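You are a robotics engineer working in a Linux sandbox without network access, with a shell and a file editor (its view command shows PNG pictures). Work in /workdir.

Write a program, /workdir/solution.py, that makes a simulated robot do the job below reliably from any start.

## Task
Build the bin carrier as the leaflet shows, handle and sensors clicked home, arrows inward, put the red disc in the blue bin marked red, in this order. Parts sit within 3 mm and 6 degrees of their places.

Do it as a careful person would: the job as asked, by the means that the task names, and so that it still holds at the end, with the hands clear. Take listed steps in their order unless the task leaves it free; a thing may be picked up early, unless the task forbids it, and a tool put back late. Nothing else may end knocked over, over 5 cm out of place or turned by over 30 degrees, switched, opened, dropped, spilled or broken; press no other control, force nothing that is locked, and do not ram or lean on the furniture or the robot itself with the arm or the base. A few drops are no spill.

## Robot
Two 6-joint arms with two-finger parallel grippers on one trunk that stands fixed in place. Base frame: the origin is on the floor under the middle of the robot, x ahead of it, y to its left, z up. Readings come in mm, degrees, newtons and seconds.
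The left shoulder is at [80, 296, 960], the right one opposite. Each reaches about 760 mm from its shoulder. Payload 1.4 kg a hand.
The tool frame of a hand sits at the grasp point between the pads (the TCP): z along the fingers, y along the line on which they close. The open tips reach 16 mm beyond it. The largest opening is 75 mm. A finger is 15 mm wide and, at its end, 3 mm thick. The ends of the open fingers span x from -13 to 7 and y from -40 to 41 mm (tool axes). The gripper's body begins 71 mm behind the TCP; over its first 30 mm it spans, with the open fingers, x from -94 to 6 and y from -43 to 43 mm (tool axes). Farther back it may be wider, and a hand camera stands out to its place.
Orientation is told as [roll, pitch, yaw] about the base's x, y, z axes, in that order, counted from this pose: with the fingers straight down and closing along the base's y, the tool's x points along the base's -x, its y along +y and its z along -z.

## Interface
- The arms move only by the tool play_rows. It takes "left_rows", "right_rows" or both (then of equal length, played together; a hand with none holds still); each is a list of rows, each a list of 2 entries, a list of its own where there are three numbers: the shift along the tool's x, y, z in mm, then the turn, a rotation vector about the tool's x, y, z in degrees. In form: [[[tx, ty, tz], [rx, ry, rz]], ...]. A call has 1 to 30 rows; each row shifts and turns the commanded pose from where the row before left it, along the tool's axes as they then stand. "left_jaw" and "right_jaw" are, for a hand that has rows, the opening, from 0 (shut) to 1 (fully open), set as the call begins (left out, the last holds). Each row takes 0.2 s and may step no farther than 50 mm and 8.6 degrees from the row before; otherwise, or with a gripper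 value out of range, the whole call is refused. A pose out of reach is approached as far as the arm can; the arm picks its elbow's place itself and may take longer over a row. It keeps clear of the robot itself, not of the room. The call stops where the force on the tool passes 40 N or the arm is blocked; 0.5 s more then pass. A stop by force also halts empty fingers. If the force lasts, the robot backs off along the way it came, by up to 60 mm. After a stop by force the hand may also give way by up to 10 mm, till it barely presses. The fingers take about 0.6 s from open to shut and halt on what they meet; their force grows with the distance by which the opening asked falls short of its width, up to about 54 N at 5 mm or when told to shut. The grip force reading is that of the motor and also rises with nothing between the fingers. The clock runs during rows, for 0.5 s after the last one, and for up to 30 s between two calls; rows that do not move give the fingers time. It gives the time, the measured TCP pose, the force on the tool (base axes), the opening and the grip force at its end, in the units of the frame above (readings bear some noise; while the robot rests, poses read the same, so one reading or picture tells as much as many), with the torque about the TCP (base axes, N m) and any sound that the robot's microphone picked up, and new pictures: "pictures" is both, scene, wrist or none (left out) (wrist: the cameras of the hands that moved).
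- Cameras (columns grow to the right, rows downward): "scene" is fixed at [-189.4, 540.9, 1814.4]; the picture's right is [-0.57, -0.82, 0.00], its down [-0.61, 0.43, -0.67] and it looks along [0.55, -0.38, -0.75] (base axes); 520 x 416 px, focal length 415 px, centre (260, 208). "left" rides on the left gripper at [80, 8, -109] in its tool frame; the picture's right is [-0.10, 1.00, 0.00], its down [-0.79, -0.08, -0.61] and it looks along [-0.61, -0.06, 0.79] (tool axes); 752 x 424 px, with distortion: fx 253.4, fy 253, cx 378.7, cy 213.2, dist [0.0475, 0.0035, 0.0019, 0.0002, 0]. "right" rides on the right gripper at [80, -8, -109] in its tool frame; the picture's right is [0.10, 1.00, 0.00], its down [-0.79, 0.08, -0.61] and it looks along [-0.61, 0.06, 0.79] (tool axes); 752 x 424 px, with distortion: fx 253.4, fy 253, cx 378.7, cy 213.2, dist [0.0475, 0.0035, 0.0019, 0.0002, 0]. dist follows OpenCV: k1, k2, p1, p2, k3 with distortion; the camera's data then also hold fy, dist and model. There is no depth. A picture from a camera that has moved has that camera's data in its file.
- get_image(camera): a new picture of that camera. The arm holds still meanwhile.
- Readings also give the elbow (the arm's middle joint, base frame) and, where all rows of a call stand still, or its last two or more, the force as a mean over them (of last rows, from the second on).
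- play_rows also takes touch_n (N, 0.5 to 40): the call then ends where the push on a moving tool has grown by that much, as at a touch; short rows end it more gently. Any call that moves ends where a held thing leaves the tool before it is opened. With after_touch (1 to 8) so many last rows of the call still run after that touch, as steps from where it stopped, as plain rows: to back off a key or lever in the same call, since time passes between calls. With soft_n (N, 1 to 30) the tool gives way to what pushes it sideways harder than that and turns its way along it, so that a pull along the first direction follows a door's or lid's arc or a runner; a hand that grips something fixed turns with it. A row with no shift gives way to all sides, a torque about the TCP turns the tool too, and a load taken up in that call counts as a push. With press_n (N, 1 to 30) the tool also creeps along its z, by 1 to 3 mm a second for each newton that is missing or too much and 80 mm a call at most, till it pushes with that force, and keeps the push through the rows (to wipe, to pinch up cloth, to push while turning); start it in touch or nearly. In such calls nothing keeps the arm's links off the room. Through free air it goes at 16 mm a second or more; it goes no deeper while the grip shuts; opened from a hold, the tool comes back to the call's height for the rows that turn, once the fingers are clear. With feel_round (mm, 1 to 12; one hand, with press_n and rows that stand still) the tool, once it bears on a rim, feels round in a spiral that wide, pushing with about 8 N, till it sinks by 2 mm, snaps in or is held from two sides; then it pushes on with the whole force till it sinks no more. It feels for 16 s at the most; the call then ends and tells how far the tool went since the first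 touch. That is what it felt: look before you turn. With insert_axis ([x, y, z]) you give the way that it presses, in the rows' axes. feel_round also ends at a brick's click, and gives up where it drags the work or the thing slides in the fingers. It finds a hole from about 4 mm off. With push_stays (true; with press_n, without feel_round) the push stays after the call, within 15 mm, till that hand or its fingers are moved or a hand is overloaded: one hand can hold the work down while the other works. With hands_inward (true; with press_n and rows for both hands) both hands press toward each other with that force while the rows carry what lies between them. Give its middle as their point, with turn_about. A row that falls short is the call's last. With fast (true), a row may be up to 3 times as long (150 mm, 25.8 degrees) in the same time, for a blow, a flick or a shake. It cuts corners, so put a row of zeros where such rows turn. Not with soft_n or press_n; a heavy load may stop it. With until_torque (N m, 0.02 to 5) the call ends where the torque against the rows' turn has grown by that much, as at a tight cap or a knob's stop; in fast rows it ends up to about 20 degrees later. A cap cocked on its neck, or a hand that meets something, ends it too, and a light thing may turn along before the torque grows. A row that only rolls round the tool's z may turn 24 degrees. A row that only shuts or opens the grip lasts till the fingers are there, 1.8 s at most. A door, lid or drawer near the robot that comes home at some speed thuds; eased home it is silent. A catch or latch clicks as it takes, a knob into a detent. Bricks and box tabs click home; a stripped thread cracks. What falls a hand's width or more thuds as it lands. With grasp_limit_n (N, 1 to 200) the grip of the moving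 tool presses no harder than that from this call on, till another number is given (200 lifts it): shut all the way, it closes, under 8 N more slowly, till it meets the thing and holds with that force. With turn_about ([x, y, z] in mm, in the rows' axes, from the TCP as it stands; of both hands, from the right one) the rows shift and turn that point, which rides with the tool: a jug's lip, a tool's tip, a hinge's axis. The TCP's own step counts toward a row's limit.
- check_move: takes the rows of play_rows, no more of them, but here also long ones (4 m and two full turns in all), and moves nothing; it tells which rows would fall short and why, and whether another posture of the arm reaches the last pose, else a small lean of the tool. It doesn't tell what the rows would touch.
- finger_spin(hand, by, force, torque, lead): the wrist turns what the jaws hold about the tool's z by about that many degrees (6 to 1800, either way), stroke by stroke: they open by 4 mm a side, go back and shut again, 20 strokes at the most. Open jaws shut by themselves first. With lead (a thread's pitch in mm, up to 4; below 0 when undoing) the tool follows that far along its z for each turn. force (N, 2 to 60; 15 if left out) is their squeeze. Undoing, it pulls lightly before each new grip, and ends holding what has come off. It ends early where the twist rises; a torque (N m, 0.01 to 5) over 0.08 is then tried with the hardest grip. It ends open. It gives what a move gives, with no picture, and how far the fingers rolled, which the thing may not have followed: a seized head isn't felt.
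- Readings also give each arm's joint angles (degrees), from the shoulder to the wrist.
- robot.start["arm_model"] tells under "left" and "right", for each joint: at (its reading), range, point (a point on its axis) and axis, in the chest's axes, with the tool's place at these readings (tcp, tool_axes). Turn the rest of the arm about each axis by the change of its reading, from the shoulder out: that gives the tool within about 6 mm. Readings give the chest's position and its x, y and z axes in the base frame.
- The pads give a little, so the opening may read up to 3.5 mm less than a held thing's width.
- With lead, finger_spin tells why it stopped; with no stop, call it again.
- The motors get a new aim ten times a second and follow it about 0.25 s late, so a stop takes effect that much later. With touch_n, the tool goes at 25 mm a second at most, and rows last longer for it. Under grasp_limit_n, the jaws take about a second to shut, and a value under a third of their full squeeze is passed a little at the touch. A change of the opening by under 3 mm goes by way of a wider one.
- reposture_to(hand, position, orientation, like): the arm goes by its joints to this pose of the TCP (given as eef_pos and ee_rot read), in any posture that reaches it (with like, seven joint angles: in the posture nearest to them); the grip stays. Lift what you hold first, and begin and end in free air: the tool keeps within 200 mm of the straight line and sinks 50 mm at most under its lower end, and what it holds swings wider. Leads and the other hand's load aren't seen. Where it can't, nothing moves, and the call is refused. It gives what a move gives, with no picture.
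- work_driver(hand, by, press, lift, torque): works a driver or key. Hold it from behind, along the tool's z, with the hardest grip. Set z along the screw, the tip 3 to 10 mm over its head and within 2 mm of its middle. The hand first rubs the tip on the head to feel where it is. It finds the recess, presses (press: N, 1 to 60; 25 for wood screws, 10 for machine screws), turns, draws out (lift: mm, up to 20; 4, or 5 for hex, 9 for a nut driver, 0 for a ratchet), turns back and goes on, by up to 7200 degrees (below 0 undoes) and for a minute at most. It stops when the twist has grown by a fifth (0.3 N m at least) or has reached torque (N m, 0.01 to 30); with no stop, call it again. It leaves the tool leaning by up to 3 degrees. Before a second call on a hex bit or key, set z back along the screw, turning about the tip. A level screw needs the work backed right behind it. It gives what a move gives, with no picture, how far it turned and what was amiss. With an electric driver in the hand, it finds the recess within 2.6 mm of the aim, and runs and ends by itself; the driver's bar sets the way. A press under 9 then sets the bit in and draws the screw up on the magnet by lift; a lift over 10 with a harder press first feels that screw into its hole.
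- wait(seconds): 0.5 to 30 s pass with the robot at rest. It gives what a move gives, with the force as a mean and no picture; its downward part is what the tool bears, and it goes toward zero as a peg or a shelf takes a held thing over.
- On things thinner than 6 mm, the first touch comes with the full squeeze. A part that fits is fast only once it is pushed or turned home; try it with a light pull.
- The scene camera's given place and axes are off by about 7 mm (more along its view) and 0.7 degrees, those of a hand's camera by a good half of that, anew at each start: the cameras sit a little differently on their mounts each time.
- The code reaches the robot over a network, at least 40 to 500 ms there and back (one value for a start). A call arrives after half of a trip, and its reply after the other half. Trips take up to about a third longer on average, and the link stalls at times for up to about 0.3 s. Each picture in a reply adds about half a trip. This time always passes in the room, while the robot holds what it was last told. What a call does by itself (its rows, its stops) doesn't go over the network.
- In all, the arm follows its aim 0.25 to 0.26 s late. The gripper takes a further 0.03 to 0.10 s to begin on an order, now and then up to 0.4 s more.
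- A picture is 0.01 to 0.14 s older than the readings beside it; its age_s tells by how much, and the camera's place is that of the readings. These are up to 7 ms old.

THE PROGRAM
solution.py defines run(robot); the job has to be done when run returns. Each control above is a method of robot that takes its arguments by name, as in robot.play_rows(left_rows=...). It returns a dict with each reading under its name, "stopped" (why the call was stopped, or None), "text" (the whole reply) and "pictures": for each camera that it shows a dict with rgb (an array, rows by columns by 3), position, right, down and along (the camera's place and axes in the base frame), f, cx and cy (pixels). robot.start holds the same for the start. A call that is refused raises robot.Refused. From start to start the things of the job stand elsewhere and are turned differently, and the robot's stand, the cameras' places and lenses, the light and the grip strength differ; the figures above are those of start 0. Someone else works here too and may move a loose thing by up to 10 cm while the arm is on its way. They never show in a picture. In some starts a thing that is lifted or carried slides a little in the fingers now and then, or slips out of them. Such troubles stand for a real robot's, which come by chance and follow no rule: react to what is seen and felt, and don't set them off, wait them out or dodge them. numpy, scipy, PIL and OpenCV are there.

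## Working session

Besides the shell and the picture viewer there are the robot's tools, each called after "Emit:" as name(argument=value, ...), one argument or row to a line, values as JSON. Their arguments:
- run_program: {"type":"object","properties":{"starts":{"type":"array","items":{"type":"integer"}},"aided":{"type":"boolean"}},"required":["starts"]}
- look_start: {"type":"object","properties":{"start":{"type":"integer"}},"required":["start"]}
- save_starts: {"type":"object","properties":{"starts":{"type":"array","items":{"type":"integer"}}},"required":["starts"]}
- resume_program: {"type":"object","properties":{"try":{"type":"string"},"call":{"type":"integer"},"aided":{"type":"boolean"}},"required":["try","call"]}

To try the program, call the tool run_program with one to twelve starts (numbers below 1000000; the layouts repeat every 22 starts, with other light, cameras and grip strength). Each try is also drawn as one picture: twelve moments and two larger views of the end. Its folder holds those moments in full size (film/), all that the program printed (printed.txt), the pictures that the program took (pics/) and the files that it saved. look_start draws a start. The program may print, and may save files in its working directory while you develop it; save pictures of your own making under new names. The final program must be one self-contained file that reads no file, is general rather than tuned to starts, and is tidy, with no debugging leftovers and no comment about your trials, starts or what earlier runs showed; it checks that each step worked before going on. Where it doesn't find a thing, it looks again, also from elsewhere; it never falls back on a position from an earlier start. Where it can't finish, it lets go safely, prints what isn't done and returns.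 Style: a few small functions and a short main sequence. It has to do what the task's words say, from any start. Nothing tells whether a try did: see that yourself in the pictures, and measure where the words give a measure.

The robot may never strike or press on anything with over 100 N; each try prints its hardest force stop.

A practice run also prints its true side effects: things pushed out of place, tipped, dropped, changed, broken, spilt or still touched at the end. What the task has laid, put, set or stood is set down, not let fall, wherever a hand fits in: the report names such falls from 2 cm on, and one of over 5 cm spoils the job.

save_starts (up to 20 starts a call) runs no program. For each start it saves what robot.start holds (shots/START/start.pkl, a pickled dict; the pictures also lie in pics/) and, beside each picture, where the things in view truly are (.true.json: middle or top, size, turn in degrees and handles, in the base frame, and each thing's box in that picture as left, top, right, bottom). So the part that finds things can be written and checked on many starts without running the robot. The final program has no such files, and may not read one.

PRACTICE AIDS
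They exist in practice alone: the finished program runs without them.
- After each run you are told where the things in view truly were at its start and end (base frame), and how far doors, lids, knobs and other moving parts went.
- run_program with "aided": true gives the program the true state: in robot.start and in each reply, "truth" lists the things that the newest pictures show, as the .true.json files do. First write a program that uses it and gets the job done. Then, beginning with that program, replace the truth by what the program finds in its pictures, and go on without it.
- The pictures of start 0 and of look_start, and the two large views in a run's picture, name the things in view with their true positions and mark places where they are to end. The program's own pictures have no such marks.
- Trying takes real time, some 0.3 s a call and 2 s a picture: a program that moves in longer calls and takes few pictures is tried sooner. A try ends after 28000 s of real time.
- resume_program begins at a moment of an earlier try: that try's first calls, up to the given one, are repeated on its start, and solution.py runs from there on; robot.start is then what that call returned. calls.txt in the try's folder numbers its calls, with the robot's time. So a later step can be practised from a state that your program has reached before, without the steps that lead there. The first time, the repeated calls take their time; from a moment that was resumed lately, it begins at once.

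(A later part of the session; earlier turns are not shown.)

```bash
cd /workdir && cat src/10_base* src/30_models* src/35_parts* src/40_vision*
```

```text
"""Builds the bin carrier of the leaflet and lays the red disc in the red bin.

Every part is found by fitting its edges in the hand cameras' pictures, and is
steered onto its place by comparing it with the plate in the same picture.
Units: mm, degrees, newtons. Poses are 4 x 4 matrices in the base frame.
"""
import collections
import contextlib
import copy
import functools
import itertools

import cv2
import numpy as np
from scipy.optimize import least_squares
from scipy.spatial import ConvexHull
from scipy.spatial.transform import Rotation

inv, norm = np.linalg.inv, np.linalg.norm


class Trouble(Exception):
    """A step did not work."""


# ---------------------------------------------------------------- poses

def frame(x=0, y=0, z=0, roll=0, pitch=0, yaw=0):
    pose = np.eye(4)
    pose[:3, :3] = Rotation.from_euler("xyz", [roll, pitch, yaw], degrees=True).as_matrix()
    pose[:3, 3] = x, y, z
    return pose


def tool(x, y, z, lean=0, yaw=0, roll=0):
    """A hand's pose: fingers down, leaning away from the camera by `lean`."""
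    return frame(x, y, z, roll, -lean, yaw) @ np.diag([-1.0, 1, -1, 1])


def nudged(pose, shift=(0, 0, 0), turn=(0, 0, 0)):
    """The pose shifted, and turned about its own origin, in base axes."""
    out = pose.copy()
    out[:3, :3] = Rotation.from_rotvec(turn, degrees=True).as_matrix() @ pose[:3, :3]
    out[:3, 3] += shift
    return out


def raised(pose, height):
    return nudged(pose, (0, 0, height))


def gap(start, end):
    """The shift and the turn that nudge one pose into another."""
    turn = Rotation.from_matrix(end[:3, :3] @ start[:3, :3].T).as_rotvec(degrees=True)
    return end[:3, 3] - start[:3, 3], turn


def line(start, end, step):
    """Poses along the straight way to `end`, at most `step` mm and a fifth as many degrees apart."""
    shift, turn = gap(start, end)
    count = int(max(norm(shift), 5 * norm(turn)) / step) + 1
    return [nudged(start, shift * k / count, turn * k / count) for k in range(1, count + 1)]


def apply(pose, points):
    return np.asarray(points, float) @ pose[:3, :3].T + pose[:3, 3]


def yaw_of(pose):
    return np.degrees(np.arctan2(pose[1, 0], pose[0, 0]))


def unit(vectors):
    return vectors / (norm(vectors, axis=-1, keepdims=True) + 1e-9)


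BENCH, TRAY, DECK = 850.0, 856.0, 862.0
BIN_PITCH, BIN_TO_SHIELD = 137, 117
BAYS = {"red": 124.0, "white": 0.0, "green": -124.0}
GUIDE_YS = (-186.0, -62.0, 62.0, 186.0)
GUIDE_X, BIN_X, SENSOR_X, HANDLE_X, SLOT_X = 10.6, 9.8, -66.4, -90.4, 88.6


def plate_shape():
    solids = [Solid(box((-101, 101), (-199, 199), (-9, 0)), "steel", 8, hides=False, creases=True)]
    solids += [Solid(box((73.3, 77.5), (-170, 170), (0, 6)), "steel", 0)]
    solids += [mark(stripe(18.6, y), 0, colour) for colour, y in BAYS.items()]
    solids += [Solid(box((83, 94), (side * 157.3, side * 177.8), (0, 39)), "black") for side in (-1, 1)]
    pins = [(GUIDE_X + dx, y, 3, 10.5) for y in GUIDE_YS for dx in (-35, 35)]
    pins += [(SENSOR_X, y + dy, 2, 5.7) for y in BAYS.values() for dy in (-9, 9)]
    pins += [(HANDLE_X, y, 3, 8) for y in (-45, 45)]
    return solids + [Solid(prism(circle(x, y, r), 0, h), "black", 2, hides=False) for x, y, r, h in pins]


@functools.lru_cache
def hand_body(width):
    sections = [(16, -8, -0.4, -0.2, 2.3), (0, -25, 1, 0.4, 4.5), (-20, -48, 2, 2.2, 10.2),
                (-42, -85, 4, 7.5, 20.1), (-72, -94, 4, 8, 26)]
    rings = [[(6, near, z), (6, back, z), (x, far, z), (x, back, z)] for z, x, near, far, back in sections]
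    camera, palm = box((60, 118), (-30, 30), (-150, -95)), box((-94, 7), (-44, 44), (-130, -63))
    solids = [Solid(camera, "black", 0), Solid(palm, "black", 0)]
    for side, k in itertools.product((-1, 1), range(4)):
        corners = [(x, side * (y + 0.512 * width), z) for x, y, z in rings[k] + rings[k + 1]]
        solids.append(Solid(corners, "black", 2 if k < 3 else 0))
    return Body("hand", solids)


def guide_shape():
    outline = rounded(55, 11, 4.5)
    holes = [mark(circle(x, 0, 3.3), 20, "black", step=1.8) for x in (-35, 35)]
    return [Solid(prism(outline, 0, 20), "steel", 6), mark(outline, 20, "white", step=3)] + holes


def toppled_guide_shape():
    bar, _, *holes = guide_shape()
    flanks = frame(0, 10, 11, roll=90), frame(0, -10, 11, roll=-90)
    top = mark(stripe(0, 0, 53, 10), 22, "white", step=3)
    return [bar.at(flanks[0]), top] + [hole.at(flank) for hole in holes for flank in flanks]


def sensor_shape():
    arrow = mark([(6, 0), (-4.8, 5.4), (-4.8, -5.4)], 18, "black", "yellow")
    return [Solid(prism(rounded(7, 15, 2), 0.7, 18), "yellow", 2, creases=True), arrow]


def handle_shape():
    bar = [(x, y, z + 33.7) for x, z in rounded(7.8, 6.3, 2) for y in (-53, 53)]
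    return [Solid(bar, "black")] + [Solid(prism(rounded(7.8, 8.8, 2, y), 1, 28), "black") for y in (-45, 45)]


def disc_shape():
    return [Solid(prism(circle(0, 0, 19.6, 32), 0, 5.5), "red")]


def bin_shape(colour):
    profile = [(59, 2), (59, 68), (-50, 68), (-63, 41), (-63, 3)]
    pieces = [box((57, 59), (-45, 45), (2, 78)), box((57, 66.5), (-52.4, 52.4), (72, 78)),
              box((-44, 57.7), (-49.2, 49.2), (0, 1.2)), box((-66.4, -60), (-43.8, 43.8), (3.5, 41)),
              box((-60, -28), (-43, 43), (1, 2.5)) + box([-60], (-43, 43), [20])]
    for side in (-1, 1):
        pieces += [[(x, side * y, z) for x, z in profile for y in (42.5, 44.8)],
                   box((-48.5, 66.5), (side * 44, side * 52.4), (68.5, 77.4)),
                   box((-49, -46), (side * 44, side * 53), [74]) + box((-66, -63), (side * 43, side * 48), [41])]
    labels = [(prism(stripe(31.8, 0, 6.3), 1.25, 1.3), colour), (box((56.45, 56.5), (-30, 30), (43.3, 58.6)), colour),
              (box((-66.55, -66.5), (-31, 31), (12.6, 28.4)), "white")]
    return [Solid(piece, "blue", 4) for piece in pieces] + [Solid(*label, 3, False, on="blue") for label in labels]


def shield_shape():
    return [Solid([(x, y, z + 50) for y, z in rounded(170, 50, 3) for x in (-1.5, 1.5)], "steel", 4)]


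# ---------------------------------------------------------------- the parts and their places

TOLERANCE = 3.0
Grip = collections.namedtuple("Grip", "pose width")
Sign = collections.namedtuple("Sign", "colour height patches")


def grips(x, y, z, width, leans, yaws=(0,)):
    return [Grip(frame(yaw=yaw) @ tool(x, y, z, lean), width) for yaw in yaws for lean in leans]


class Part(Body):
    """A thing of the job."""

    sign = None      # the flat patches by which it is spotted from above
    level = TRAY     # the height of what it stands on at first
    twins = (0,)     # the turns about its upright that leave it the same
    grips = ()       # the hand's poses on it, the best first
    opening = 16     # how much wider than the part the fingers open to take it
    leeway = 12      # the same, to let it go
    hover = 32       # how far above their grip the fingers are clear of it
    weight = 0
    entry = 0        # how far above its seat it meets its pins, slots or guides
    play = 0.9       # how far off it may land there and still go in
    snaps = False    # whether it has to click home
    slack = 2.2      # how far from its seat it may end
    loose = False    # whether it can still shift on its seat

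    def __init__(self, name, solids, **traits):
        super().__init__(name, solids)
        vars(self).update(traits)
        self.base = self.corners[self.corners[:, 2] < 3]

    def offsets(self, pose):
        """How far the corners of the underside are from where they would be at a pose."""
        return apply(self.pose, self.base) - apply(pose, self.base)

    def astray(self, pose):
        """The largest of these offsets sideways."""
        return norm(self.offsets(pose)[:, :2], axis=1).max()


PLATE = Part("plate", plate_shape(), level=DECK,
             sign=Sign("green", 0, [(stripe(18.6, BAYS["green"]), 1), (stripe(18.6, BAYS["red"]), -1)]))
GUIDE = Part("guide", guide_shape(), twins=(0, 180), entry=12, grips=grips(-7, 0, 21, 22, (15, 25, 5, 33)),
             sign=Sign("white", 20, [(stripe(0, 0, 55, 11), 1), (circle(35, 0, 3.5), -2), (circle(-35, 0, 3.5), -2)]))
TOPPLED_GUIDE = Part("guide", toppled_guide_shape(), twins=(0, 180), entry=12, sign=GUIDE.sign,
                     grips=grips(-5, 0, 27, 20, (10, 20, 30)))
SHIELD = Part("shield", shield_shape(), twins=(0, 180), opening=30, hover=72, weight=2.7, entry=40, play=1.2, slack=2.8,
              loose=True, grips=grips(70, 0, 62, 3, [-15], [-90]))
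SENSOR = Part("sensor", sensor_shape(), entry=6, play=0.5, snaps=True,
              grips=grips(-5, 0, 21, 30, (10, 20, 28), (0, 180)) + grips(-5, 0, 21, 14, (10, 25), (90, -90)),
              sign=Sign("yellow", 12, [(stripe(0, 0, 10, 16), 1)]))
HANDLE = Part("handle", handle_shape(), twins=(0, 180), entry=9, play=0.6, snaps=True,
              grips=grips(-8, 0, 39, 16, (20, 10, 30), [90]), sign=Sign("black", 34, [(stripe(0, 0, 10, 54), 1)]))
BINS = {colour: Part(colour + " bin", bin_shape(colour), opening=19, leeway=19, hover=58, weight=1, entry=20, slack=2,
                     loose=True, grips=grips(-10, 47, 52, 7, (20, 30, 10)) + grips(-10, -47, 52, 7, (20, 30, 10)),
                     sign=Sign(colour, 51, [(stripe(56, 0), 1)])) for colour in BAYS}
DISC = Part("disc", disc_shape(), level=888, twins=range(0, 360, 45), hover=50, slack=40, loose=True,
            grips=grips(-3.6, 0, 16, 39, [10]), sign=Sign("red", 4, [(circle(0, 0, 20), 1)]))
DISC_POST = Part("post", [Solid(prism(circle(0, 0, 14, 24), -32, 0), "steel")])

BIN_STEPS = [(BINS[colour], frame(BIN_X, BAYS[colour])) for colour in ("green", "white", "red")]
STEPS = [*((GUIDE, frame(GUIDE_X, y)) for y in GUIDE_YS[::-1]),
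         (SHIELD, frame(SLOT_X, yaw=180)),
         *((SENSOR, frame(SENSOR_X, y)) for y in BAYS.values()),
         (HANDLE, frame(HANDLE_X)),
         *BIN_STEPS,
         (DISC, frame(GUIDE_X, BAYS["red"] + 4.5, 14, pitch=-17, yaw=90))]


# ---------------------------------------------------------------- vision

class View:
    """A hand camera's picture without distortion; `pose` is that of the hand which took it."""

    def __init__(self, picture, pose, mount, hand):
        self.pose, self.mount, self.hand, self.doubt = pose, mount, hand, FIXED
        self.lens = np.array([[picture["f"], 0, picture["cx"]], [0, picture["fy"], picture["cy"]], [0, 0, 1]])
        rgb = picture["rgb"].astype(np.float32)
        size = rgb.shape[1::-1]
        u, v = cv2.initUndistortRectifyMap(self.lens, np.array(picture["dist"], float), None, self.lens,
                                           size, cv2.CV_32FC1)
        self.rgb = cv2.remap(rgb, u, v, cv2.INTER_CUBIC, borderMode=cv2.BORDER_REPLICATE)
        self.valid = ((u > 2) & (v > 2) & (u < size[0] - 3) & (v < size[1] - 3)).astype(np.float32)
        self.smooth = cv2.GaussianBlur(self.rgb, (0, 0), 0.7)

    def eye(self):
        return self.pose @ self.mount

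    def project(self, points):
        local = apply(inv(self.eye()), points)
        return (local / np.maximum(local[..., 2:], 1e-2))[..., :2] @ self.lens[:2, :2] + self.lens[:2, 2]

    def hits(self, points, things):
        """For each solid of (pose, solids) things: how far along the sight lines it begins, and its colour."""
        eye, entries, colours = self.eye()[:3, 3], [], []
        for pose, solids in things:
            start, rays = apply(inv(pose), eye), (points - eye) @ pose[:3, :3]
            for solid in (solid for solid in solids if len(solid.planes)):
                slope = solid.planes[:, :3] @ rays.T + 1e-9
                cross = -(solid.planes[:, :3] @ start + solid.planes[:, 3])[:, None] / slope
                enter, leave = np.where(slope < 0, cross, 0).max(0), np.where(slope > 0, cross, np.inf).min(0)
                entries.append(np.where(enter < leave, enter, np.inf))
                colours.append(solid.contrast)
        return np.array(entries), np.array(colours)


def lookup(image, pixels):
    pixels = np.clip(pixels, -9, 9999).astype(np.float32)
    return cv2.remap(image, pixels[..., 0], pixels[..., 1], cv2.INTER_LINEAR)


def visible_edges(view, body, others):
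    """The edge samples that should show: point on the body, outward normal in the picture, contrast."""
    spot, along, one, two, contrast, crease = np.split(body.samples, [3, 6, 9, 12, 15], axis=1)
    eye = apply(inv(body.pose), view.eye()[:3, 3])
    sight = spot - eye
    front_one, front_two = (sight * one).sum(1) < 0, (sight * two).sum(1) < 0
    rim = front_one != front_two
    outward = unit(np.cross(sight, along))
    outward *= np.sign((outward * (one + two)).sum(1, keepdims=True) + 1e-9)
    beside = spot + outward * norm(sight, axis=1, keepdims=True) * 0.01
    points = apply(body.pose, spot)
    keep = rim | (front_one & front_two & (crease[:, 0] > 0))
    keep &= lookup(view.valid, view.project(points)[None])[0] > 0.99
    keep = np.flatnonzero(keep)
    things = [(other.pose, other.solids) for other in others] + [(view.pose, view.hand)]
    entries, colours = view.hits(apply(body.pose, np.r_[spot[keep], beside[keep]]), things)
    direct, past = np.split(entries, 2, axis=1)
    alike = unit(colours) @ unit(contrast[keep]).T > 0.99
    hidden = (direct < 0.998) | (rim[keep] & ((past < 0.93) | (alike & (past < np.inf))))
    keep = keep[~hidden.any(0)]
    pixels = view.project(points[keep])
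    normal = unit(view.project(apply(body.pose, spot[keep] + along[keep] * 0.1)) - pixels)[:, ::-1] * (1, -1)
    normal *= np.sign((normal * (view.project(apply(body.pose, beside[keep])) - pixels)).sum(1, keepdims=True))
    return spot[keep], normal, contrast[keep] * rim[keep, None]


def seek_edges(view, pixels, normal, contrast, reach):
    """For each sample: the offset along its normal of the likeliest edge, and how clear that is (0 to 1)."""
    steps = np.arange(-reach - 2, reach + 3)
    track = pixels[:, None] + normal[:, None] * steps[:, None]
    side = normal[:, None, ::-1] * (1, -1)
    strip = sum(lookup(view.smooth, track + side * k) for k in (-1, 0, 1)) / 3
    fall = strip[:, :-2] - strip[:, 2:]
    signed = np.einsum("nsc,nc->ns", fall, contrast)
    strength = np.where(contrast.any(1)[:, None], signed, np.abs(fall).mean(2))
    before, here, after = strength[:, :-2], strength[:, 1:-1], strength[:, 2:]
    clear = np.where((here >= before) & (here > after), np.maximum(here - 2, 0), 0)
    clear /= 8 + 0.08 * strip[:, 2:-2].mean(2)
    best = (np.sqrt(clear) * np.exp(-(steps[2:-2] / (reach + 1)) ** 2)).argmax(1)
    at = np.arange(len(best)), best
    bend = np.minimum(before[at] - 2 * here[at] + after[at], -1e-6)
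    return steps[2:-2][best] + np.clip((before[at] - after[at]) / (2 * bend), -.5, .5), np.tanh(clear[at])


def edge_equations(view, body, edges, reach):
    """Weighted linear equations that pull the body's edges onto those of the picture."""
    spot, normal, contrast = edges
    points = apply(body.pose, spot)
    pixels = view.project(points)
    offset, clear = seek_edges(view, pixels, normal, contrast, reach)
    slope = np.stack([((view.project(points + 0.01 * axis) - pixels) * normal).sum(1) * 100
                      for axis in np.eye(3)], axis=1)
    by_body, by_view = (np.c_[slope, np.radians(np.cross(points - thing.pose[:3, 3], slope))]
                        for thing in (body, view))
    return by_body, -by_view, offset, clear


def weakest_share(directions, found):
    """The share of the edges that were found, taken in the direction in which it is least."""
    directions = unit(directions)
    share = inv(directions.T @ directions + 0.5 * np.eye(2)) @ (directions.T * found) @ directions
    return np.linalg.eigvals(share).real.min()


def fit(views, bodies, others=(), reach=12):
    """Moves views and bodies, within their doubts, till the edges agree; notes each body's support."""
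    things = list(views) + list(bodies)
    first = [thing.pose for thing in things]
    stiffness = np.concatenate([thing.doubt for thing in things]) ** -2.0
    pairs = list(itertools.product(range(len(views)), range(len(views), len(things))))
    for count, reach in enumerate([r for r in (24, 24, 18, 12, 12, 8, 6, 4, 3, 2, 2) if r <= reach]):
        if count % 2 == 0:
            edges = [visible_edges(things[i], things[j], list(bodies) + list(others)) for i, j in pairs]
        rows = [np.zeros((0, len(stiffness) + 3))]
        for (i, j), found in zip(pairs, edges):
            if len(found[0]):
                block = np.zeros((len(found[0]), len(stiffness) + 3))
                block[:, 6 * j:6 * j + 6], block[:, 6 * i:6 * i + 6], block[:, -3], block[:, -2] = \
                    edge_equations(things[i], things[j], found, reach)
                block[:, -1] = j
                rows.append(block)
        rows = np.vstack(rows)
        slopes, offset, clear, owner = rows[:, :-3], rows[:, -3], rows[:, -2], rows[:, -1]
        back = np.concatenate([np.concatenate(gap(thing.pose, pose)) for thing, pose in zip(things, first)])
        left = offset
        for spread in (0.7 * reach, 0.35 * reach, 0.25 * reach):
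            weighted = slopes.T * clear / (1 + (left / spread) ** 2) / (0.5 * reach) ** 2
            step = np.linalg.solve(weighted @ slopes + np.diag(stiffness), weighted @ offset + stiffness * back)
            left = offset - slopes @ step
        for thing, change in zip(things, step.reshape(-1, 2, 3)):
            thing.pose = nudged(thing.pose, *change)
    for j, body in enumerate(bodies, len(views)):
        found = ((np.abs(left) < 1.2) & (clear > 0.25))[owner == j]
        body.seen, body.missed = found.sum(), (~found).sum()
        body.support = weakest_share(slopes[owner == j, 6 * j:6 * j + 2], found)
```

```bash
cd /workdir && cat src/50_kin* src/60_arm* src/70_bench*
```

```text
# ---------------------------------------------------------------- kinematics

UPPER, FORE, BEND, WRIST, PALM, CRANK = 264.0, 252.2, 13.76, 74.0, 166.0, 44.3
LIMITS = np.array([[-147, 172], [-87, 117], [BEND + 8, 174], [-87.5, 87.5], [3, 177], [-117, 117]])
SPRINGS = np.radians([80, 80, 80, 10, 10, 10]) * 1000


def forward(sign, joints):
    """The tool's pose for six joint angles; sign is 1 for the right arm and -1 for the left."""
    swing, shoulder, elbow, wrist, wave, roll = joints
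    return (frame(60, -300 * sign, 960, yaw=sign * swing) @ frame(20, pitch=shoulder)
            @ frame(z=UPPER, pitch=elbow - BEND) @ frame(z=FORE, pitch=wrist + BEND)
            @ frame(z=WRIST, roll=sign * (wave - 90)) @ frame(z=PALM, yaw=sign * roll) @ frame(CRANK))


def joints_for(sign, pose):
    """The joint angles of a pose; out of reach, the elbow's angle falls below its limit."""
    across, fingers = pose[:3, 0], pose[:3, 2]
    x, y, z = pose[:3, 3] - PALM * fingers - CRANK * across - (60, -300 * sign, 960)
    swing = np.arctan2(y, x)
    out, aside = np.array([np.cos(swing), np.sin(swing), 0]), np.array([-np.sin(swing), np.cos(swing), 0])
    pitch = np.arctan2(fingers @ out, fingers[2]) % (2 * np.pi)
    far, high = np.hypot(x, y) - 20 - WRIST * np.sin(pitch), z - WRIST * np.cos(pitch)
    cosine = (far ** 2 + high ** 2 - UPPER ** 2 - FORE ** 2) / (2 * UPPER * FORE)
    elbow = np.arccos(np.clip(cosine, -1, 1))
    shoulder = np.arctan2(far, high) - np.arctan2(FORE * np.sin(elbow), UPPER + FORE * np.cos(elbow))
    elbow += np.radians(BEND) - max(cosine - 1, 0)
    level = out * np.cos(pitch) - (0, 0, np.sin(pitch))
    roll = np.arctan2(np.cross(level, across) @ fingers, level @ across)
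    wave = np.pi / 2 - sign * np.arcsin(np.clip(fingers @ aside, -1, 1))
    return np.degrees([sign * swing, shoulder, elbow, pitch - shoulder - elbow, wave, sign * roll])


def joint_effects(sign, joints):
    """How the tool shifts and turns for one degree of each joint (a 6 x 6 matrix)."""
    here = forward(sign, joints)
    return np.array([np.concatenate(gap(here, forward(sign, joints + step))) for step in 0.01 * np.eye(6)]).T * 100


# ---------------------------------------------------------------- arms

STILL = [[0, 0, 0], [0, 0, 0]]


class Arm:
    """One arm. `read` and `aim` are poses as the motors know them; `pose` is where the hand truly is."""

    def __init__(self, robot, side):
        self.robot, self.side, self.sign = robot, side, 1 if side == "right" else -1
        self.errors, self.local = np.zeros(9), np.zeros((2, 3))
        self.held, self.grip, self.taken, self.heard = None, None, None, ""
        self.note(robot.start)
        self.aim = self.read
        self.mount = self.find_mount(robot.start["pictures"][side])

    def note(self, reply):
        """Takes in a reply's readings; a call that ended early leaves the aim where the hand is."""
        self.read = frame(*reply[self.side + "_eef_pos"], *reply[self.side + "_ee_rot"]) @ tool(0, 0, 0)
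        self.width = reply[self.side + "_gripper_width"]
        self.heard += "".join(text for text in reply["text"].splitlines() if text.startswith("heard"))
        if reply.get("stopped") or self.side + " hand out of reach" in reply["text"]:
            self.aim = self.read
        if self.held:
            self.held.pose = self.pose @ inv(self.grip)

    def hold(self, part, grip):
        self.held, self.grip, part.pose = part, grip, self.pose @ inv(grip)

    def is_empty(self):
        return self.width < 1.5

    def find_mount(self, picture):
        """Where the camera truly sits on the hand, from how it sees the fingers."""
        told = np.eye(4)
        told[:3] = np.transpose([picture[key] for key in ("right", "down", "along", "position")])
        told[:3, :3] = Rotation.from_matrix(told[:3, :3]).as_matrix()
        view = View(picture, np.eye(4), inv(self.read) @ told, [])
        hand = hand_body(self.width).at(np.eye(4), (6, 6, 6, .3, .3, .3))
        hand.solids = hand.solids[1:]
        fit([view], [hand], reach=24)
        return inv(hand.pose) @ view.mount

    def corrected(self, read, errors):
        """The true pose for a reading, given six offsets of the joints and a shift."""
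        return nudged(forward(self.sign, joints_for(self.sign, read) + errors[:6]), errors[6:])

    @property
    def pose(self):
        return nudged(self.corrected(self.read, self.errors), *self.local)

    @property
    def limits(self):
        """The joints' ranges in the motors' angles: an offset brings one of the true stops nearer."""
        return LIMITS - 1.5 * np.c_[np.minimum(self.errors[:6], 0), np.maximum(self.errors[:6], 0)]

    def joints(self, pose):
        """The motors' angles that truly bring the hand to a pose."""
        return joints_for(self.sign, nudged(pose, -self.errors[6:] - self.local[0], -self.local[1])) - self.errors[:6]

    def clipped(self, joints):
        """Angles brought within their limits; the shoulder and the wrist make up for the elbow."""
        bend = np.clip(self.limits[2, 0] - joints[2], 0, 8)
        return np.clip(joints - (0, bend / 2, 0, bend / 2, 0, 0), *self.limits.T)

    def margin(self, pose):
        """By how many degrees the joints stay within their limits at a pose."""
        return ((self.joints(pose)[:, None] - self.limits) * (1, -1)).min()

    def has_reached(self, pose):
        """Whether the hand has come about as near to a pose as its joints allow."""
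        return norm(gap(self.read, forward(self.sign, self.clipped(self.joints(pose))))[0]) < 18

    def reaching(self, pose, grip=np.eye(4)):
        """The hand's pose for a grip on a thing, tipped toward the shoulder as far as the reach needs."""
        axis = unit(np.cross(pose[:3, 3] - (60, -300 * self.sign, 0), (0, 0, 1)))
        hands = (nudged(pose, turn=axis * tilt) @ grip for tilt in range(50))
        return next((hand for hand in hands if self.margin(hand) > 0), pose @ grip)

    def bodies(self, pose):
        """The hand, and what it holds, at a pose."""
        return [hand_body(round(self.width)).at(pose)] + ([self.held.at(pose @ inv(self.grip))] if self.held else [])

    def aim_for(self, pose, push=(0, 0, 0)):
        """The aim that keeps the springy arm at a pose while it bears its load and pushes with a force."""
        joints, wrench = self.clipped(self.joints(pose)), np.r_[push, 0.0, 0, 0]
        if self.held:
            lever = apply(pose @ inv(self.grip), self.held.middle) - pose[:3, 3]
            wrench += self.held.weight * np.r_[0, 0, 1, np.radians(np.cross(lever, (0, 0, 1)))]
        joints += np.degrees(wrench @ joint_effects(self.sign, joints)) / SPRINGS
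        return forward(self.sign, np.clip(joints, *self.limits.T))

    def rows_through(self, aims, step):
        rows = []
        for aim in aims:
            for pose in line(self.aim, aim, step):
                rows.append([(self.aim[:3, :3].T @ change).tolist() for change in gap(self.aim, pose)])
                self.aim = pose
        return rows

    def play(self, aims, step=30, **options):
        """Moves through some aims. A stop means trouble, unless it comes with a part's click."""
        rows = self.rows_through(aims, step)
        for first in range(0, len(rows), 30):
            reply = self.robot.play_rows(**{self.side + "_rows": rows[first:first + 30]}, **options)
            self.note(reply)
            if reply["stopped"] and "heard: snap" not in reply["text"]:
                raise Trouble(reply["stopped"])
            if self.aim is self.read:
                break
        return reply

    def move(self, pose, step=30, push=(0, 0, 0)):
        self.play([self.aim_for(pose, push)], step)

    def settle(self, pose, within=1.3, tries=5):
        """Moves to a pose, and makes up for the joints' friction."""
        aim, points = pose, apply(inv(self.grip), self.held.base) if self.held else [(0, 0, 10)]
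        for count in range(tries):
            aim = nudged(aim, *np.multiply(gap(self.pose, pose), 0.7 if count else 0))
            self.move(aim, 15)
            misses = (apply(self.pose, points) - apply(pose, points)) * (1, 1, 0.5)
            if norm(misses, axis=1).max() < within * (1 + count / 6):
                break
        return aim

    def jaw(self, width, **options):
        self.play([self.aim] * 2, **{self.side + "_jaw": width / 75}, **options)

    def view(self):
        """A picture from the hand, taken after a moment of rest."""
        picture = self.play([self.aim], pictures="wrist")["pictures"][self.side]
        return View(picture, self.corrected(self.read, self.errors), self.mount, hand_body(self.width).solids[1:])


def play_together(aims):
    """Moves both arms to their aims at the same time."""
    rows = {arm.side + "_rows": arm.rows_through([aim], 12) for arm, aim in aims.items()}
    robot, count = next(iter(aims)).robot, max(map(len, rows.values()))
    reply = robot.play_rows(**{key: some + [STILL] * (count - len(some)) for key, some in rows.items()})
    for arm in aims:
        arm.note(reply)
    if reply["stopped"]:
        raise Trouble(reply["stopped"])


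# ---------------------------------------------------------------- keeping track of the bench

RESTING, LEVEL = (2, 2, .3, .05, .05, 1.5), (8, 8, 2, .5, .5, 6)
HELD, ASKEW = (1.5, 1.5, 1.5, 3, 3, 3), (4, 4, 4, 5, 5, 5)
SLIDES = list(itertools.product((0, 12, -12, 24, -24, 36, -36), (0, 8, 16)))


class Bench:
    """The two arms, and all things found so far."""

    def __init__(self, robot):
        self.robot, self.parts, self.plate = robot, [], None
        self.arms = self.right, self.left = Arm(robot, "right"), Arm(robot, "left")

    def other(self, arm):
        return self.left if arm is self.right else self.right

    def all(self, kind):
        """The parts of a kind that aren't mounted yet, the nearest to the plate first."""
        parts = [part for part in self.parts if part.name == kind.name]
        return sorted(parts, key=lambda part: norm(part.centre() - self.plate.centre()))

    def bins(self):
        return [part for kind in BINS.values() for part in self.all(kind)]

    def resting(self, but=None):
        return [part for part in self.parts if part not in (but, self.right.held, self.left.held)]

    def obstacles(self, arm):
        return self.resting() + self.other(arm).bodies(self.other(arm).pose)

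    def mount(self, part):
        """From now on the part counts as a piece of the plate."""
        place = inv(self.plate.pose) @ part.pose
        self.plate.shape(self.plate.solids + [solid.at(place) for solid in part.solids])
        self.parts.remove(part)

    def look(self, arm):
        """Takes a picture, and brings the hand's pose, the things in view and the grip up to date."""
        view, parts = arm.view(), self.resting()
        told, view.doubt = view.pose, (3, 3, 3, 1, 1, 1)
        bodies = self.obstacles(arm) + arm.bodies(view.pose)[1:]
        for reach in (18, 6):
            trials = [copy.copy(part) for part in parts]
            fit([view], trials, [body for body in bodies if body not in parts], reach)
            for part, trial in zip(parts, trials):
                part.seen, part.missed, part.support = trial.seen, trial.missed, trial.support
                if part.is_sure() and reach == 6:
                    part.pose = trial.pose
            parts = [part for part in parts if part.is_sure()]
        if parts:
            arm.local = np.array(gap(told, view.pose))
        view.pose, view.doubt = arm.pose, FIXED
        if arm.held:
            arm.hold(arm.held, self.seen_grip(arm, view) if arm.held.sign else arm.grip)
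        return view

    def seen_grip(self, arm, view):
        """How the held part sits in the fingers; it may have slid down, turned between the pads, and sagged aside."""
        trials, hinge = [], unit(np.cross((0, 0, 1), arm.held.centre() - view.pose[:3, 3]))
        for sag, (turn, drop) in itertools.product((0, 12, 24) if arm.held.weight else [0], SLIDES):
            hand = nudged(view.pose, turn=sag * hinge) @ frame(pitch=turn)
            trials.append(arm.held.at(raised(hand @ inv(arm.grip), -drop), HELD))
            fit([view], trials[-1:], self.obstacles(arm))
            if trials[0].support > 0.7:
                break
        best = max(trials, key=Body.score)
        arm.held.seen, arm.held.support = best.seen, best.support
        return inv(best.pose) @ view.pose if best.is_sure() else arm.grip

    def room(self, arm, poses):
        """The least distance that the hand and its load keep from everything else along some poses."""
        return min((min(clearance(bodies, self.obstacles(arm)), *(body.bottom() - DECK for body in bodies))
                    for bodies in map(arm.bodies, poses)), default=30)

    def route(self, arm, goal, height, slant):
        """Poses up to a height, across, and down to a goal, and how much room they lack."""
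        legs = []
        for pose in (arm.pose, goal):
            top = nudged(pose, np.multiply((-slant, 0, 1), max(height - pose[2, 3], 0)))
            legs.append([arm.reaching(pose) for pose in line(pose, top, 25)])
        start, end = (arm.clipped(arm.joints(leg[-1])) for leg in legs)
        across = [nudged(arm.corrected(forward(arm.sign, joints), arm.errors), *arm.local)
                  for joints in np.linspace(start, end, int(np.abs(end - start).max() / 4) + 2)[1:-1]]
        needed = 24 if arm.held and arm.held.weight else 14
        lack = max(needed - self.room(arm, across), 0) + max(7 - self.room(arm, legs[0] + legs[1]), 0)
        return legs[0] + across + legs[1][::-1] + [goal], lack

    def lowest_route(self, arm, goal):
        """The lowest way to a goal that is clear."""
        best, least = None, np.inf
        for height, slant in itertools.product(np.arange(min(arm.pose[2, 3], goal[2, 3]), 1190, 15), (0, 0.6)):
            way, lack = self.route(arm, goal, height, slant)
            if lack < least - 1:
                best, least = way, lack
            if least <= 1:
                break
        return best

    def travel(self, arm, goal):
        """Takes the hand to a pose; if it falls short, it sets out again from where it is."""
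        for attempt in range(4):
            arm.play([arm.aim_for(pose) for pose in self.lowest_route(arm, goal)], 40)
            if arm.has_reached(goal):
                return
            if attempt:
                arm.aim = arm.read
        raise Trouble(f"the {arm.side} hand does not get there")

    def park(self, arm):
        goal = tool(270, -330 * arm.sign, 1000, 10)
        if norm(gap(arm.pose, goal)[0]) > 30:
            self.travel(arm, goal)
```

```bash
cd /workdir && cat src/80_work*; cat dev/mk.sh; cat dev/log.py
```

```text
# ---------------------------------------------------------------- choosing grips

Move = collections.namedtuple("Move", "ease arm part grip source place")


def ease(bench, arm, part, grip, pose, turns):
    """How well a hand gets at a part at a pose (below 0: not at all), and that pose turned to suit the hand."""
    best = -np.inf, pose
    for twin in sorted((pose @ frame(yaw=turn) for turn in turns), key=lambda twin: -twin[0, 0]):
        hand = twin @ grip.pose
        score = min(arm.margin(hand), arm.margin(raised(hand, 30)), 12) / 4
        if score > best[0]:
            score = min(score, clearance([hand_body(grip.width + 12).at(hand)], bench.resting(but=part)))
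            best = max(best, (score, twin), key=lambda option: option[0])
    return best


def best_move(bench, part, source, place):
    """The easiest way to take a part from a pose to another in one grip."""
    moves = []
    for arm, grip in itertools.product(bench.arms, part.grips):
        (there, start), (here, end) = (ease(bench, arm, part, grip, pose, part.twins) for pose in (source, place))
        moves.append(Move(min(there, here), arm, part, grip, start, end))
    return max(moves, key=lambda move: move.ease)


def free_spots(bench, part):
    """Poses on the plate at which a part can lie for a while."""
    spots = (bench.plate.pose @ frame(GUIDE_X, y, yaw=yaw) for yaw in (0, 45, -45, 90, -90) for y in (0, -124, 124))
    return (spot for spot in spots if clearance([part.at(spot)], bench.resting(but=part)) > 5)


def plan_shield(bench, shield, seat):
    """The shield's move to its seat; a bin that stands in the fingers' way is first put back in its row."""
    grip = shield.grips[0]
    hand = hand_body(grip.width + shield.opening).at(shield.pose @ grip.pose)
    row = [shield.pose @ frame(-BIN_TO_SHIELD, BIN_PITCH * k) for k in (-1, 0, 1)]
    for part in bench.bins():
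        if clearance([hand], [part]) < 3:
            spot = max(row, key=lambda pose: clearance([part.at(pose)], bench.resting(but=part)))
            return best_move(bench, part, part.pose, spot)
    return Move(0, bench.left, shield, grip, shield.pose, seat)


def plan(bench, kind, seat):
    """The next move toward a seat: straight there, or else to a free spot of the plate for a new grip."""
    parts = bench.all(kind)
    part = parts[0]
    if kind is SHIELD:
        return plan_shield(bench, part, seat)
    on_plate = abs(part.centre()[1] - bench.plate.centre()[1]) < 210
    best = max((best_move(bench, one, one.pose, seat) for one in parts[:1 if on_plate else None]),
               key=lambda move: move.ease)
    for spot in free_spots(bench, part):
        if best.ease < 1:
            first, second = best_move(bench, part, part.pose, spot), best_move(bench, part, spot, seat)
            best = max(best, first._replace(ease=min(first.ease, second.ease) - 1), key=lambda move: move.ease)
    if best.ease < -3:
        raise Trouble("no way to get at the " + kind.name)
    return best


# ---------------------------------------------------------------- taking and letting go

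def approach(bench, arm, part, grip):
    """Opens the fingers just above a part, and looks whether it is still there."""
    arm.jaw(grip.width + part.opening)
    bench.travel(arm, arm.reaching(raised(part.pose @ grip.pose, part.hover)))
    bench.look(arm)
    if part.sign and part.doubt is RESTING and not part.is_sure():
        raise Trouble(f"the {part.name} is not where it was")


def check_neighbours(bench, arm):
    """A part beside the hand that has been moved may now be in the fingers' way."""
    for part in bench.resting():
        is_near = norm((part.centre() - arm.pose[:3, 3])[:2]) < part.radius + 70
        if is_near and part.sign and part.doubt is RESTING and part.is_gone():
            part.doubt = ASKEW
            find_again(bench, part)
            raise Trouble(f"the {part.name} has been moved")


def pinch(arm, part, grip):
    """Goes down to a grip and closes the fingers."""
    arm.settle(arm.reaching(raised(part.pose @ grip.pose, part.hover - 10)), 2.5)
    arm.settle(arm.reaching(part.pose @ grip.pose))
    arm.jaw(0)
    if abs(arm.width - grip.width) > 3 or arm.is_empty():
        raise Trouble(f"the fingers missed the {part.name}")


def pick(bench, arm, part, grip):
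    """Grips a part, lifts it and looks how it sits in the fingers."""
    approach(bench, arm, part, grip)
    check_neighbours(bench, arm)
    pinch(arm, part, grip)
    bench.look(arm)
    arm.hold(part, inv(part.pose) @ arm.pose)
    arm.taken = arm.pose
    if part.name == SHIELD.name:
        lift_shield(bench, arm)
    else:
        arm.move(raised(arm.pose, 25), 15)
        bench.look(arm)


def release(arm):
    """Eases off, opens the fingers and draws them clear."""
    part, arm.held = arm.held or Part, None
    arm.move(arm.pose)
    arm.jaw(min(arm.width + part.leeway, 75))
    arm.move(arm.reaching(arm.pose @ frame(z=-1.1 * part.hover)), 15)


def free_hands(bench):
    """Sets whatever is held down where it was taken from, and lets go."""
    for arm in bench.arms:
        if arm.held and not arm.is_empty():
            bench.travel(arm, arm.reaching(raised(arm.taken, 50)))
            with contextlib.suppress(Trouble):
                arm.move(arm.taken, 8)
        if arm.held or arm.pose[2, 3] < DECK + 100:
            release(arm)


# ---------------------------------------------------------------- seating parts

PROBES = [(0, 0), (0, 0), (0, 1), (0, -1), (1, 0), (-1, 0), (1, 2), (-1, -2), (-1, 2), (1, -2), (2, 0), (-2, 0)]


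def bring(bench, arm, seat):
    """Takes the held part above its seat. A bin goes low along the front of the shield, so that it can't fall far."""
    part = arm.held
    stops = [raised(seat, part.entry + 40)]
    if part in bench.bins():
        way = max(min(part.pose[1, 3], 290) - seat[1, 3], 1)
        stops = [seat @ frame(-25, aside, 64) for aside in np.arange(0, way, 130)[::-1]]
    for stop in stops:
        bench.travel(arm, arm.reaching(stop, arm.grip))


def dab(arm, goal, sunk=-np.inf):
    """Sets the held part down lightly, again and again, till it lands right on a pose or sinks below it."""
    part, aim = arm.held, raised(goal, -5)
    for count, gain in enumerate((.7, .6, .5, .4, .4, .4, .4, 0)):
        arm.play([arm.aim_for(raised(aim, 9) @ arm.grip), arm.aim_for(aim @ arm.grip, (0, 0, -1))], 4)
        misses = part.offsets(goal)
        if misses[:, 2].max() < sunk or part.astray(goal) < part.play * (1 + count / 6):
            break
        aim = nudged(aim, -gain * misses.mean(0) * (1, 1, 0), gain * gap(part.pose, goal)[1])
    return aim


def engage(arm, goal):
    """Lands the held part on its pins or guides at a pose, and presses; tells whether it went in."""
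    part, aim = arm.held, dab(arm, goal, -3)
    for force in (15, 25, 5) if part.snaps else [3]:
        arm.move(aim @ arm.grip, 8, (0, 0, -force))
        if "snap" in arm.heard:
            return True
    return not part.snaps and part.offsets(goal)[:, 2].max() < -3.5


def lower(bench, arm, seat):
    """Lets the engaged part down on its seat; tells whether it got there."""
    part = arm.held
    if part.entry > 15:
        arm.settle(raised(seat, part.entry - 12) @ arm.grip)
        bench.look(arm)
        if part.astray(seat) > 5:
            return False
    aim = dab(arm, seat)
    if part.offsets(seat)[:, 2].max() > 2:
        arm.move(aim @ arm.grip, 8, (0, 0, -6))
    return part.offsets(seat)[:, 2].mean() < 3 and part.astray(seat) < 4.5


def insert(bench, arm, seat, look):
    """Brings the held part home on its seat, trying a little to each side if it doesn't go in."""
    part, arm.heard = arm.held, ""
    bring(bench, arm, seat)
    look(arm)
    for shift in (0.5 + 0.8 * part.play) * np.array(PROBES):
        arm.settle(raised(seat, part.entry + 8) @ arm.grip, 3, 2)
        look(arm)
        if part.snaps and part.offsets(seat)[:, 2].max() < 2:
            return
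        if engage(arm, nudged(seat, (*shift, part.entry))) and (part.snaps or lower(bench, arm, seat)):
            return
    raise Trouble(f"the {part.name} does not go in")


def lay(bench, arm, place):
    """Sets the held part down where nothing has to fit."""
    bench.travel(arm, arm.reaching(raised(place, arm.held.hover), arm.grip))
    bench.look(arm)
    for height, within in [(arm.held.hover / 2, 2.5), (0, 1.8)]:
        arm.settle(arm.reaching(raised(place, height), arm.grip), within)


def tip_over(bench, arm, grip):
    """Stands the held guide on its edge and lets go, so that it turns by a quarter."""
    poses = (spot @ frame(z=8, roll=roll) for spot in free_spots(bench, arm.held) for roll in (60, -60))
    _, place = max((ease(bench, arm, arm.held, grip, pose, [0]) for pose in poses), key=lambda option: option[0])
    lay(bench, arm, place)
    release(arm)


# ---------------------------------------------------------------- the shield

def squared(grip):
    """A grip on the shield as the pads force it: flat between them."""
    lean = np.degrees(np.arctan2(-grip[1, 2], -grip[2, 2]))
    return tool(0, grip[1, 3], grip[2, 3], lean, -90)


def lift_shield(bench, arm):
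    """Eases the shield's tray within reach, draws the shield out, and turns it round high over the bins."""
    stand = arm.held.pose
    arm.hold(arm.held, squared(arm.grip))
    ways = (way for way in range(35) if arm.margin(nudged(stand, (-way, 0, 14), (0, -1.5, 0)) @ arm.grip) > 0)
    way = next(ways, 35)
    for part in bench.bins():
        part.pose = nudged(part.pose, (-way, 0, 0))
    for height, tries in [(0, 6), (0, 2), (8, 2), (16, 2), (24, 2), (32, 2), (45, 2), (100, 2)]:
        arm.settle(arm.reaching(nudged(stand, (-way, 0, height)), arm.grip), 3, tries)
        bench.look(arm)
    if stand[0, 0] > 0:
        for pose in (raised(arm.held.pose, 80), frame(440, 330, 1070), frame(420, 20, 1070, yaw=180)):
            bench.travel(arm, arm.reaching(pose, arm.grip))


def watch_shield(bench, arm):
    """The holding hand sees the shield edge on, so the other hand looks how it sits in the fingers."""
    shield, watcher, trials = arm.held, bench.other(arm), []
    watcher.jaw(0)
    bench.travel(watcher, bench.plate.pose @ tool(-20, -120, 170, 45, 25))
    bench.look(arm)
    view = bench.look(watcher)
    for turn, drop in SLIDES:
        for aside in (0, -8, 8, -16, 16):
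            pose = nudged(arm.pose @ frame(pitch=turn / 2) @ inv(arm.grip), (0, aside, -drop))
            trials.append(shield.at(pose, (2, 6, 6, 3, .5, .3)))
            fit([view], trials[-1:], bench.resting() + arm.bodies(arm.pose)[:1])
        best = max(trials, key=Body.score)
        if best.support > 0.7:
            break
    if best.support > 0.4:
        arm.hold(shield, squared(inv(best.pose) @ arm.pose))


# ---------------------------------------------------------------- the plate

def slide_plate(bench, holds, goal):
    """Slides the plate to a pose with both hands; `holds` are their poses on it."""
    plate, force = bench.plate, 6.0
    for _ in range(40):
        spots = np.array([[hold[:2, 3], arm.pose[:2, 3]] for arm, hold in holds.items()])
        (own, true), middle = spots[1] - spots[0], spots.mean(0)
        yaw = np.degrees(np.arctan2(*true[::-1]) - np.arctan2(*own[::-1]))
        before, plate.pose = plate.pose, frame(*middle[1], DECK, yaw=yaw) @ frame(*-middle[0])
        ways = {arm: gap(plate.pose @ hold, goal @ hold)[0] for arm, hold in holds.items()}
        longest = max(map(norm, ways.values()))
        if longest < 6:
            return
        force = np.clip(force + 0.12 * (10 - norm(gap(before, plate.pose)[0])), 3, 18)
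        ahead = line(plate.pose, goal, 20)[0]
        play_together({arm: arm.aim_for(ahead @ hold, force * ways[arm] / longest) for arm, hold in holds.items()})


def draw_plate(bench):
    """Draws the plate near by two of its pins, so that both arms reach all over it.

    It is turned a little if the left hand could not otherwise roll far enough to set the shield in.
    From then on, all else is measured against it.
    """
    goal = frame(388, np.clip(bench.plate.pose[1, 3], -20, -8), DECK, yaw=min(bench.left.errors[5] + 3, 0))
    holds = {arm: tool(GUIDE_X - 39, -186 * arm.sign, 20, 18) for arm in bench.arms}
    for attempt in range(4):
        try:
            for arm, hold in holds.items():
                approach(bench, arm, bench.plate, Grip(hold, 6))
                pinch(arm, bench.plate, Grip(hold, 6))
            slide_plate(bench, holds, goal)
            for arm in bench.arms:
                release(arm)
                bench.look(arm)
            if bench.plate.is_sure() and bench.plate.pose[0, 3] < 408:
                bench.plate.doubt = FIXED
                return
        except Trouble as trouble:
            print("Trying the plate again:", trouble)
        free_hands(bench)
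        find_again(bench, bench.plate, attempt)
    raise Trouble("the plate could not be drawn near")


# ---------------------------------------------------------------- the job

def carry(bench, move, seat):
    """Takes a part to its seat, or to a spot on the way there, and lets go."""
    _, arm, part, grip, part.pose, place = move
    bench.park(bench.other(arm))
    pick(bench, arm, part, grip)
    if part.name == GUIDE.name and arm.width < 20.7:
        tip_over(bench, arm, grip)
        raise Trouble("the guide lay on its side")
    if part.entry and np.allclose(place[:3, 3], seat[:3, 3], atol=1):
        insert(bench, arm, place, bench.look if part.sign else functools.partial(watch_shield, bench))
    else:
        lay(bench, arm, place)
    release(arm)
    part.pose, part.doubt = place, RESTING


def is_home(bench, part, seat):
    """Looks whether a part sits on a seat."""
    if norm(gap(part.pose, seat)[0]) > 50:
        return False
    arm = min(bench.arms, key=lambda arm: norm(gap(arm.pose, seat)[0]))
    bench.park(bench.other(arm))
    bench.travel(arm, arm.reaching(tool(bench.plate.pose[0, 3] - 50, seat[1, 3], DECK + 115, 10)))
    bench.look(arm)
    if not part.is_sure():
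        find_again(bench, part)
    gaps = (gap(part.pose, seat @ frame(yaw=turn)) for turn in part.twins)
    return any(norm(shift) < part.slack and norm(turn) < 2 * part.slack for shift, turn in gaps)


def install(bench, kind, seat):
    """Carries a part of a kind to a seat till it is seen to sit there."""
    part, lost = bench.all(kind)[0], False
    for attempt in range(10):
        try:
            if lost:
                free_hands(bench)
                find_again(bench, part, attempt - 1)
            if is_home(bench, part, seat):
                return part.loose or bench.mount(part)
            move = plan(bench, kind, seat)
            part, lost = move.part, False
            carry(bench, move, seat)
        except Trouble as trouble:
            print(f"Trying the {kind.name} again:", trouble)
            lost = True
    raise Trouble(f"the {kind.name} could not be put in its place")


def check_bins(bench):
    """Looks whether the bins still stand within the tolerance, and puts right one that doesn't."""
    for kind, seat in BIN_STEPS:
        bench.all(kind)[0].slack = TOLERANCE
        install(bench, kind, bench.plate.pose @ seat)


def run(robot):
    bench, steps = Bench(robot), STEPS
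    try:
        take_stock(bench)
        draw_plate(bench)
        for kind, seat in STEPS:
            install(bench, kind, bench.plate.pose @ seat)
            steps = steps[1:]
        check_bins(bench)
    except (Trouble, robot.Refused) as trouble:
        print(f"Stopped: {trouble}. Not done:", ", ".join(kind.name for kind, _ in steps) or "the bins' last check")
    with contextlib.suppress(Trouble, robot.Refused):
        free_hands(bench)
        for arm in bench.arms:
            bench.park(arm)
#!/bin/bash
# usage: mk.sh [dev files...]  -> solution.py = src/* + dev files
cd /workdir; cat src/*.py "$@" > solution.py; python3 -m py_compile solution.py

import pickle, time, sys, traceback
np.set_printoptions(precision=1, suppress=True, linewidth=250)
_LOG=open('log.txt','w'); _N=[0]; _B=[None]; _GOAL=[None]
def _f(a):
    if isinstance(a,np.ndarray) and a.shape==(4,4):
        R=a[:3,:3] if a[2,2]>-.2 else a[:3,:3]@np.diag([-1,1,-1])
        return '<'+' '.join('%.1f'%v for v in np.r_[a[:3,3],Rotation.from_matrix(R).as_euler('xyz',degrees=True)])+'>'
    if isinstance(a,np.ndarray) and a.ndim==0: return _f(float(a))
    if isinstance(a,(list,tuple,np.ndarray)): return '['+' '.join(map(_f,a))+']'
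    if isinstance(a,(float,np.floating)): return '%.1f'%a
    if isinstance(a,Body): return a.name
    if isinstance(a,Arm): return a.side
    return str(a)
def log(*a): print(_N[0],*map(_f,a),file=_LOG,flush=True)
def _draw(view,bodies):
    im=(255*(np.clip(view.rgb,0,255)/255)**0.75).astype(np.uint8)
    for b in bodies:
        spot,n,c=visible_edges(view,b,list(bodies))
        if not len(spot): continue
        px=view.project(apply(b.pose,spot)); off,cl=seek_edges(view,px,n,c,2)
        for p,o,k in zip(px,off,cl):
            cv2.circle(im,tuple(np.round(p*16).astype(int)),4,(0,255,0) if abs(o)<1.2 and k>.25 else (255,0,255),-1,cv2.LINE_AA,4)
    return im[::-1,::-1,::-1]
def _stack():
    f=sys._getframe(2); n=[]
    while f and f.f_code.co_name!='run':
        if f.f_code.co_name[0] not in '_<' and f.f_code.co_name not in ('play',): n.append(f.f_code.co_name)
        f=f.f_back
    return '.'.join(n[2::-1])
def _off(arm):
    if arm.held and _GOAL[0] is not None: return ['off',np.concatenate(gap(_GOAL[0],arm.held.pose))]
    return []
class Spy:
    def __init__(s,robot): s.r=robot; s.start=robot.start; s.Refused=robot.Refused; s.truth=None; s.last=robot.start
    def __getattr__(s,name):
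        def call(**k):
            _N[0]+=1
            r=getattr(s.r,name)(**k)
            if k.get('pictures')=='wrist': s.pic=next(iter(r['pictures'].values())); s.truth=r.get('truth')
            odd=[t for t in r['text'].split('\n') if not t.startswith(('time_s','left_','right_','left joints allow','right joints allow','chest','head pan','stops so')) and t.strip()] if name!='get_image' else []
            if odd or r.get('stopped'): log('!!',r.get('stopped'),str(odd)[:400])
            if 'time_s' in r: s.last=r
            return r
        return call
_note=Arm.note
def _spynote(self,reply):
    _note(self,reply)
    if _B[0] and 'view' not in _stack(): log('   ',_stack(),self.side[0],self.pose,'w',self.width,'F',reply[self.side+'_ft_force'],*_off(self))
Arm.note=_spynote
_init=Bench.__init__
def _spyinit(self,robot): _init(self,Spy(robot)); _B[0]=self
Bench.__init__=_spyinit
def _pack(p): return dict(name=p.name,pose=p.pose,own={k:v for k,v in vars(p).items() if k in ('doubt','level','free','home')},extra=[(s.corners,s.style) for s in p.solids[len(PLATE.solids):]] if p.name=='plate' else [])
def _unpack(d):
    K={k.name:k for k in [PLATE,GUIDE,SENSOR,HANDLE,DISC,DISC_POST,SHIELD,*BINS.values()]}
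    p=K[d['name']].at(d['pose']); vars(p).update(d['own']); p.doubt=RESTING if p.doubt==RESTING else p.doubt
    if d['extra']: p.shape(p.solids+[Solid(c,*s) for c,s in d['extra']])
    return p
def state_of(b): return dict(arms=[{k:v for k,v in vars(a).items() if k!='robot'}|dict(held=b.parts.index(a.held) if a.held else None) for a in b.arms],parts=[_pack(p) for p in b.parts],n=_N[0],goal=_GOAL[0],own={k:v for k,v in vars(b).items() if k not in ('robot','parts','plate','arms','left','right')})
def bench_of(st,robot):
    b=Bench.__new__(Bench); b.robot=robot; b.parts=[_unpack(d) for d in st['parts']]; vars(b).update(st['own'])
    b.plate=next((p for p in b.parts if p.name=='plate'),None); arms=[]
    for d in st['arms']:
        a=Arm.__new__(Arm); a.__dict__.update(d); a.robot=robot
        a.held=None if d['held'] is None else b.parts[d['held']]; arms.append(a)
    b.arms=b.right,b.left=tuple(arms)
    return b
_look=Bench.look
def _spylook(self,arm,*a,**k):
    before=state_of(self)
    try: v=_look(self,arm,*a,**k)
    finally: pickle.dump(dict(pic=self.robot.pic,before=before,after=state_of(self),truth=self.robot.truth,side=arm.side),open('v%03d.pkl'%_N[0],'wb'))
    log('  look',arm.side[0],'local',arm.local.ravel(),' '.join('%s:%.2f/%d'%(p.name[:2] if 'bin' not in p.name else p.name[0].upper(),p.support,p.seen) for p in self.parts if p.seen>8),*_off(arm),*(['grip',arm.grip] if arm.held else []))
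    cv2.imwrite('v%03d.jpg'%_N[0],_draw(v,self.parts),[1,88])
    return v
Bench.look=_spylook
def _wrap(name,after):
    f=globals()[name]
    def _w(*a,**k):
        r=f(*a,**k); after(r,*a); return r
    globals()[name]=_w
def _planned(r,*a): _GOAL[0]=r.place; log('## PLAN t=%.0f cpu=%.0f'%(_B[0].robot.last.get('time_s',0),time.process_time()),*r)
_wrap('plan',_planned)
_wrap('watch_shield',lambda r,b,arm:log('## WATCH',arm.grip,*_off(arm)))
_wrap('find_shield',lambda r,b,*a:[log('## FOUND',p.name,p.pose,'%.2f'%p.support) for p in b.parts if _N[0]<60])
def _homed(r,b,k,s):
    p=k; s=inv(b.plate.pose)@s; d=inv(b.plate.pose)@p.pose
    if norm(d[:3,3]-s[:3,3])<50: log('## HOME',r,p.name,d[:3,3]-s[:3,3],d,'%.2f/%d'%(p.support,p.seen))
_wrap('is_home',_homed)
_wrap('find_again',lambda r,b,*a:log('## REFOUND',b.parts[-1],b.parts[-1].pose,'%.2f/%d'%(b.parts[-1].support,b.parts[-1].seen)))
_wrap('least_squares',lambda r,*a:log('## CAL',r.cost,len(r.fun),r.x))
_print=print
def print(*a,**k):
    _print(*a,**k)
    if 'file' not in k: log('## PRINT',*a)
def resumed(robot):
    import base64
    st=pickle.loads(base64.b64decode(STATE)); _N[0]=st['n']; _GOAL[0]=st['goal']; _B[0]=bench_of(st,Spy(robot)); return _B[0]
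_aim_for=Arm.aim_for
def _spyaim(self,pose,*a):
    if self.margin(pose)<-1:
        got=nudged(self.corrected(forward(self.sign,self.clipped(self.joints(pose))),self.errors),*self.local)
        log('## CLIP',_stack(),self.side[0],self.held or '',self.margin(pose),self.joints(pose),np.concatenate(gap(pose,got)))
    return _aim_for(self,pose,*a)
Arm.aim_for=_spyaim
_travel=Bench.travel
def _spytravel(self,arm,goal):
    _travel(self,arm,goal)
    d=norm(gap(arm.read,forward(arm.sign,arm.clipped(arm.joints(goal))))[0])
    if d>7: log('## LAG',arm.side[0],arm.held or '',d)
Bench.travel=_spytravel
```

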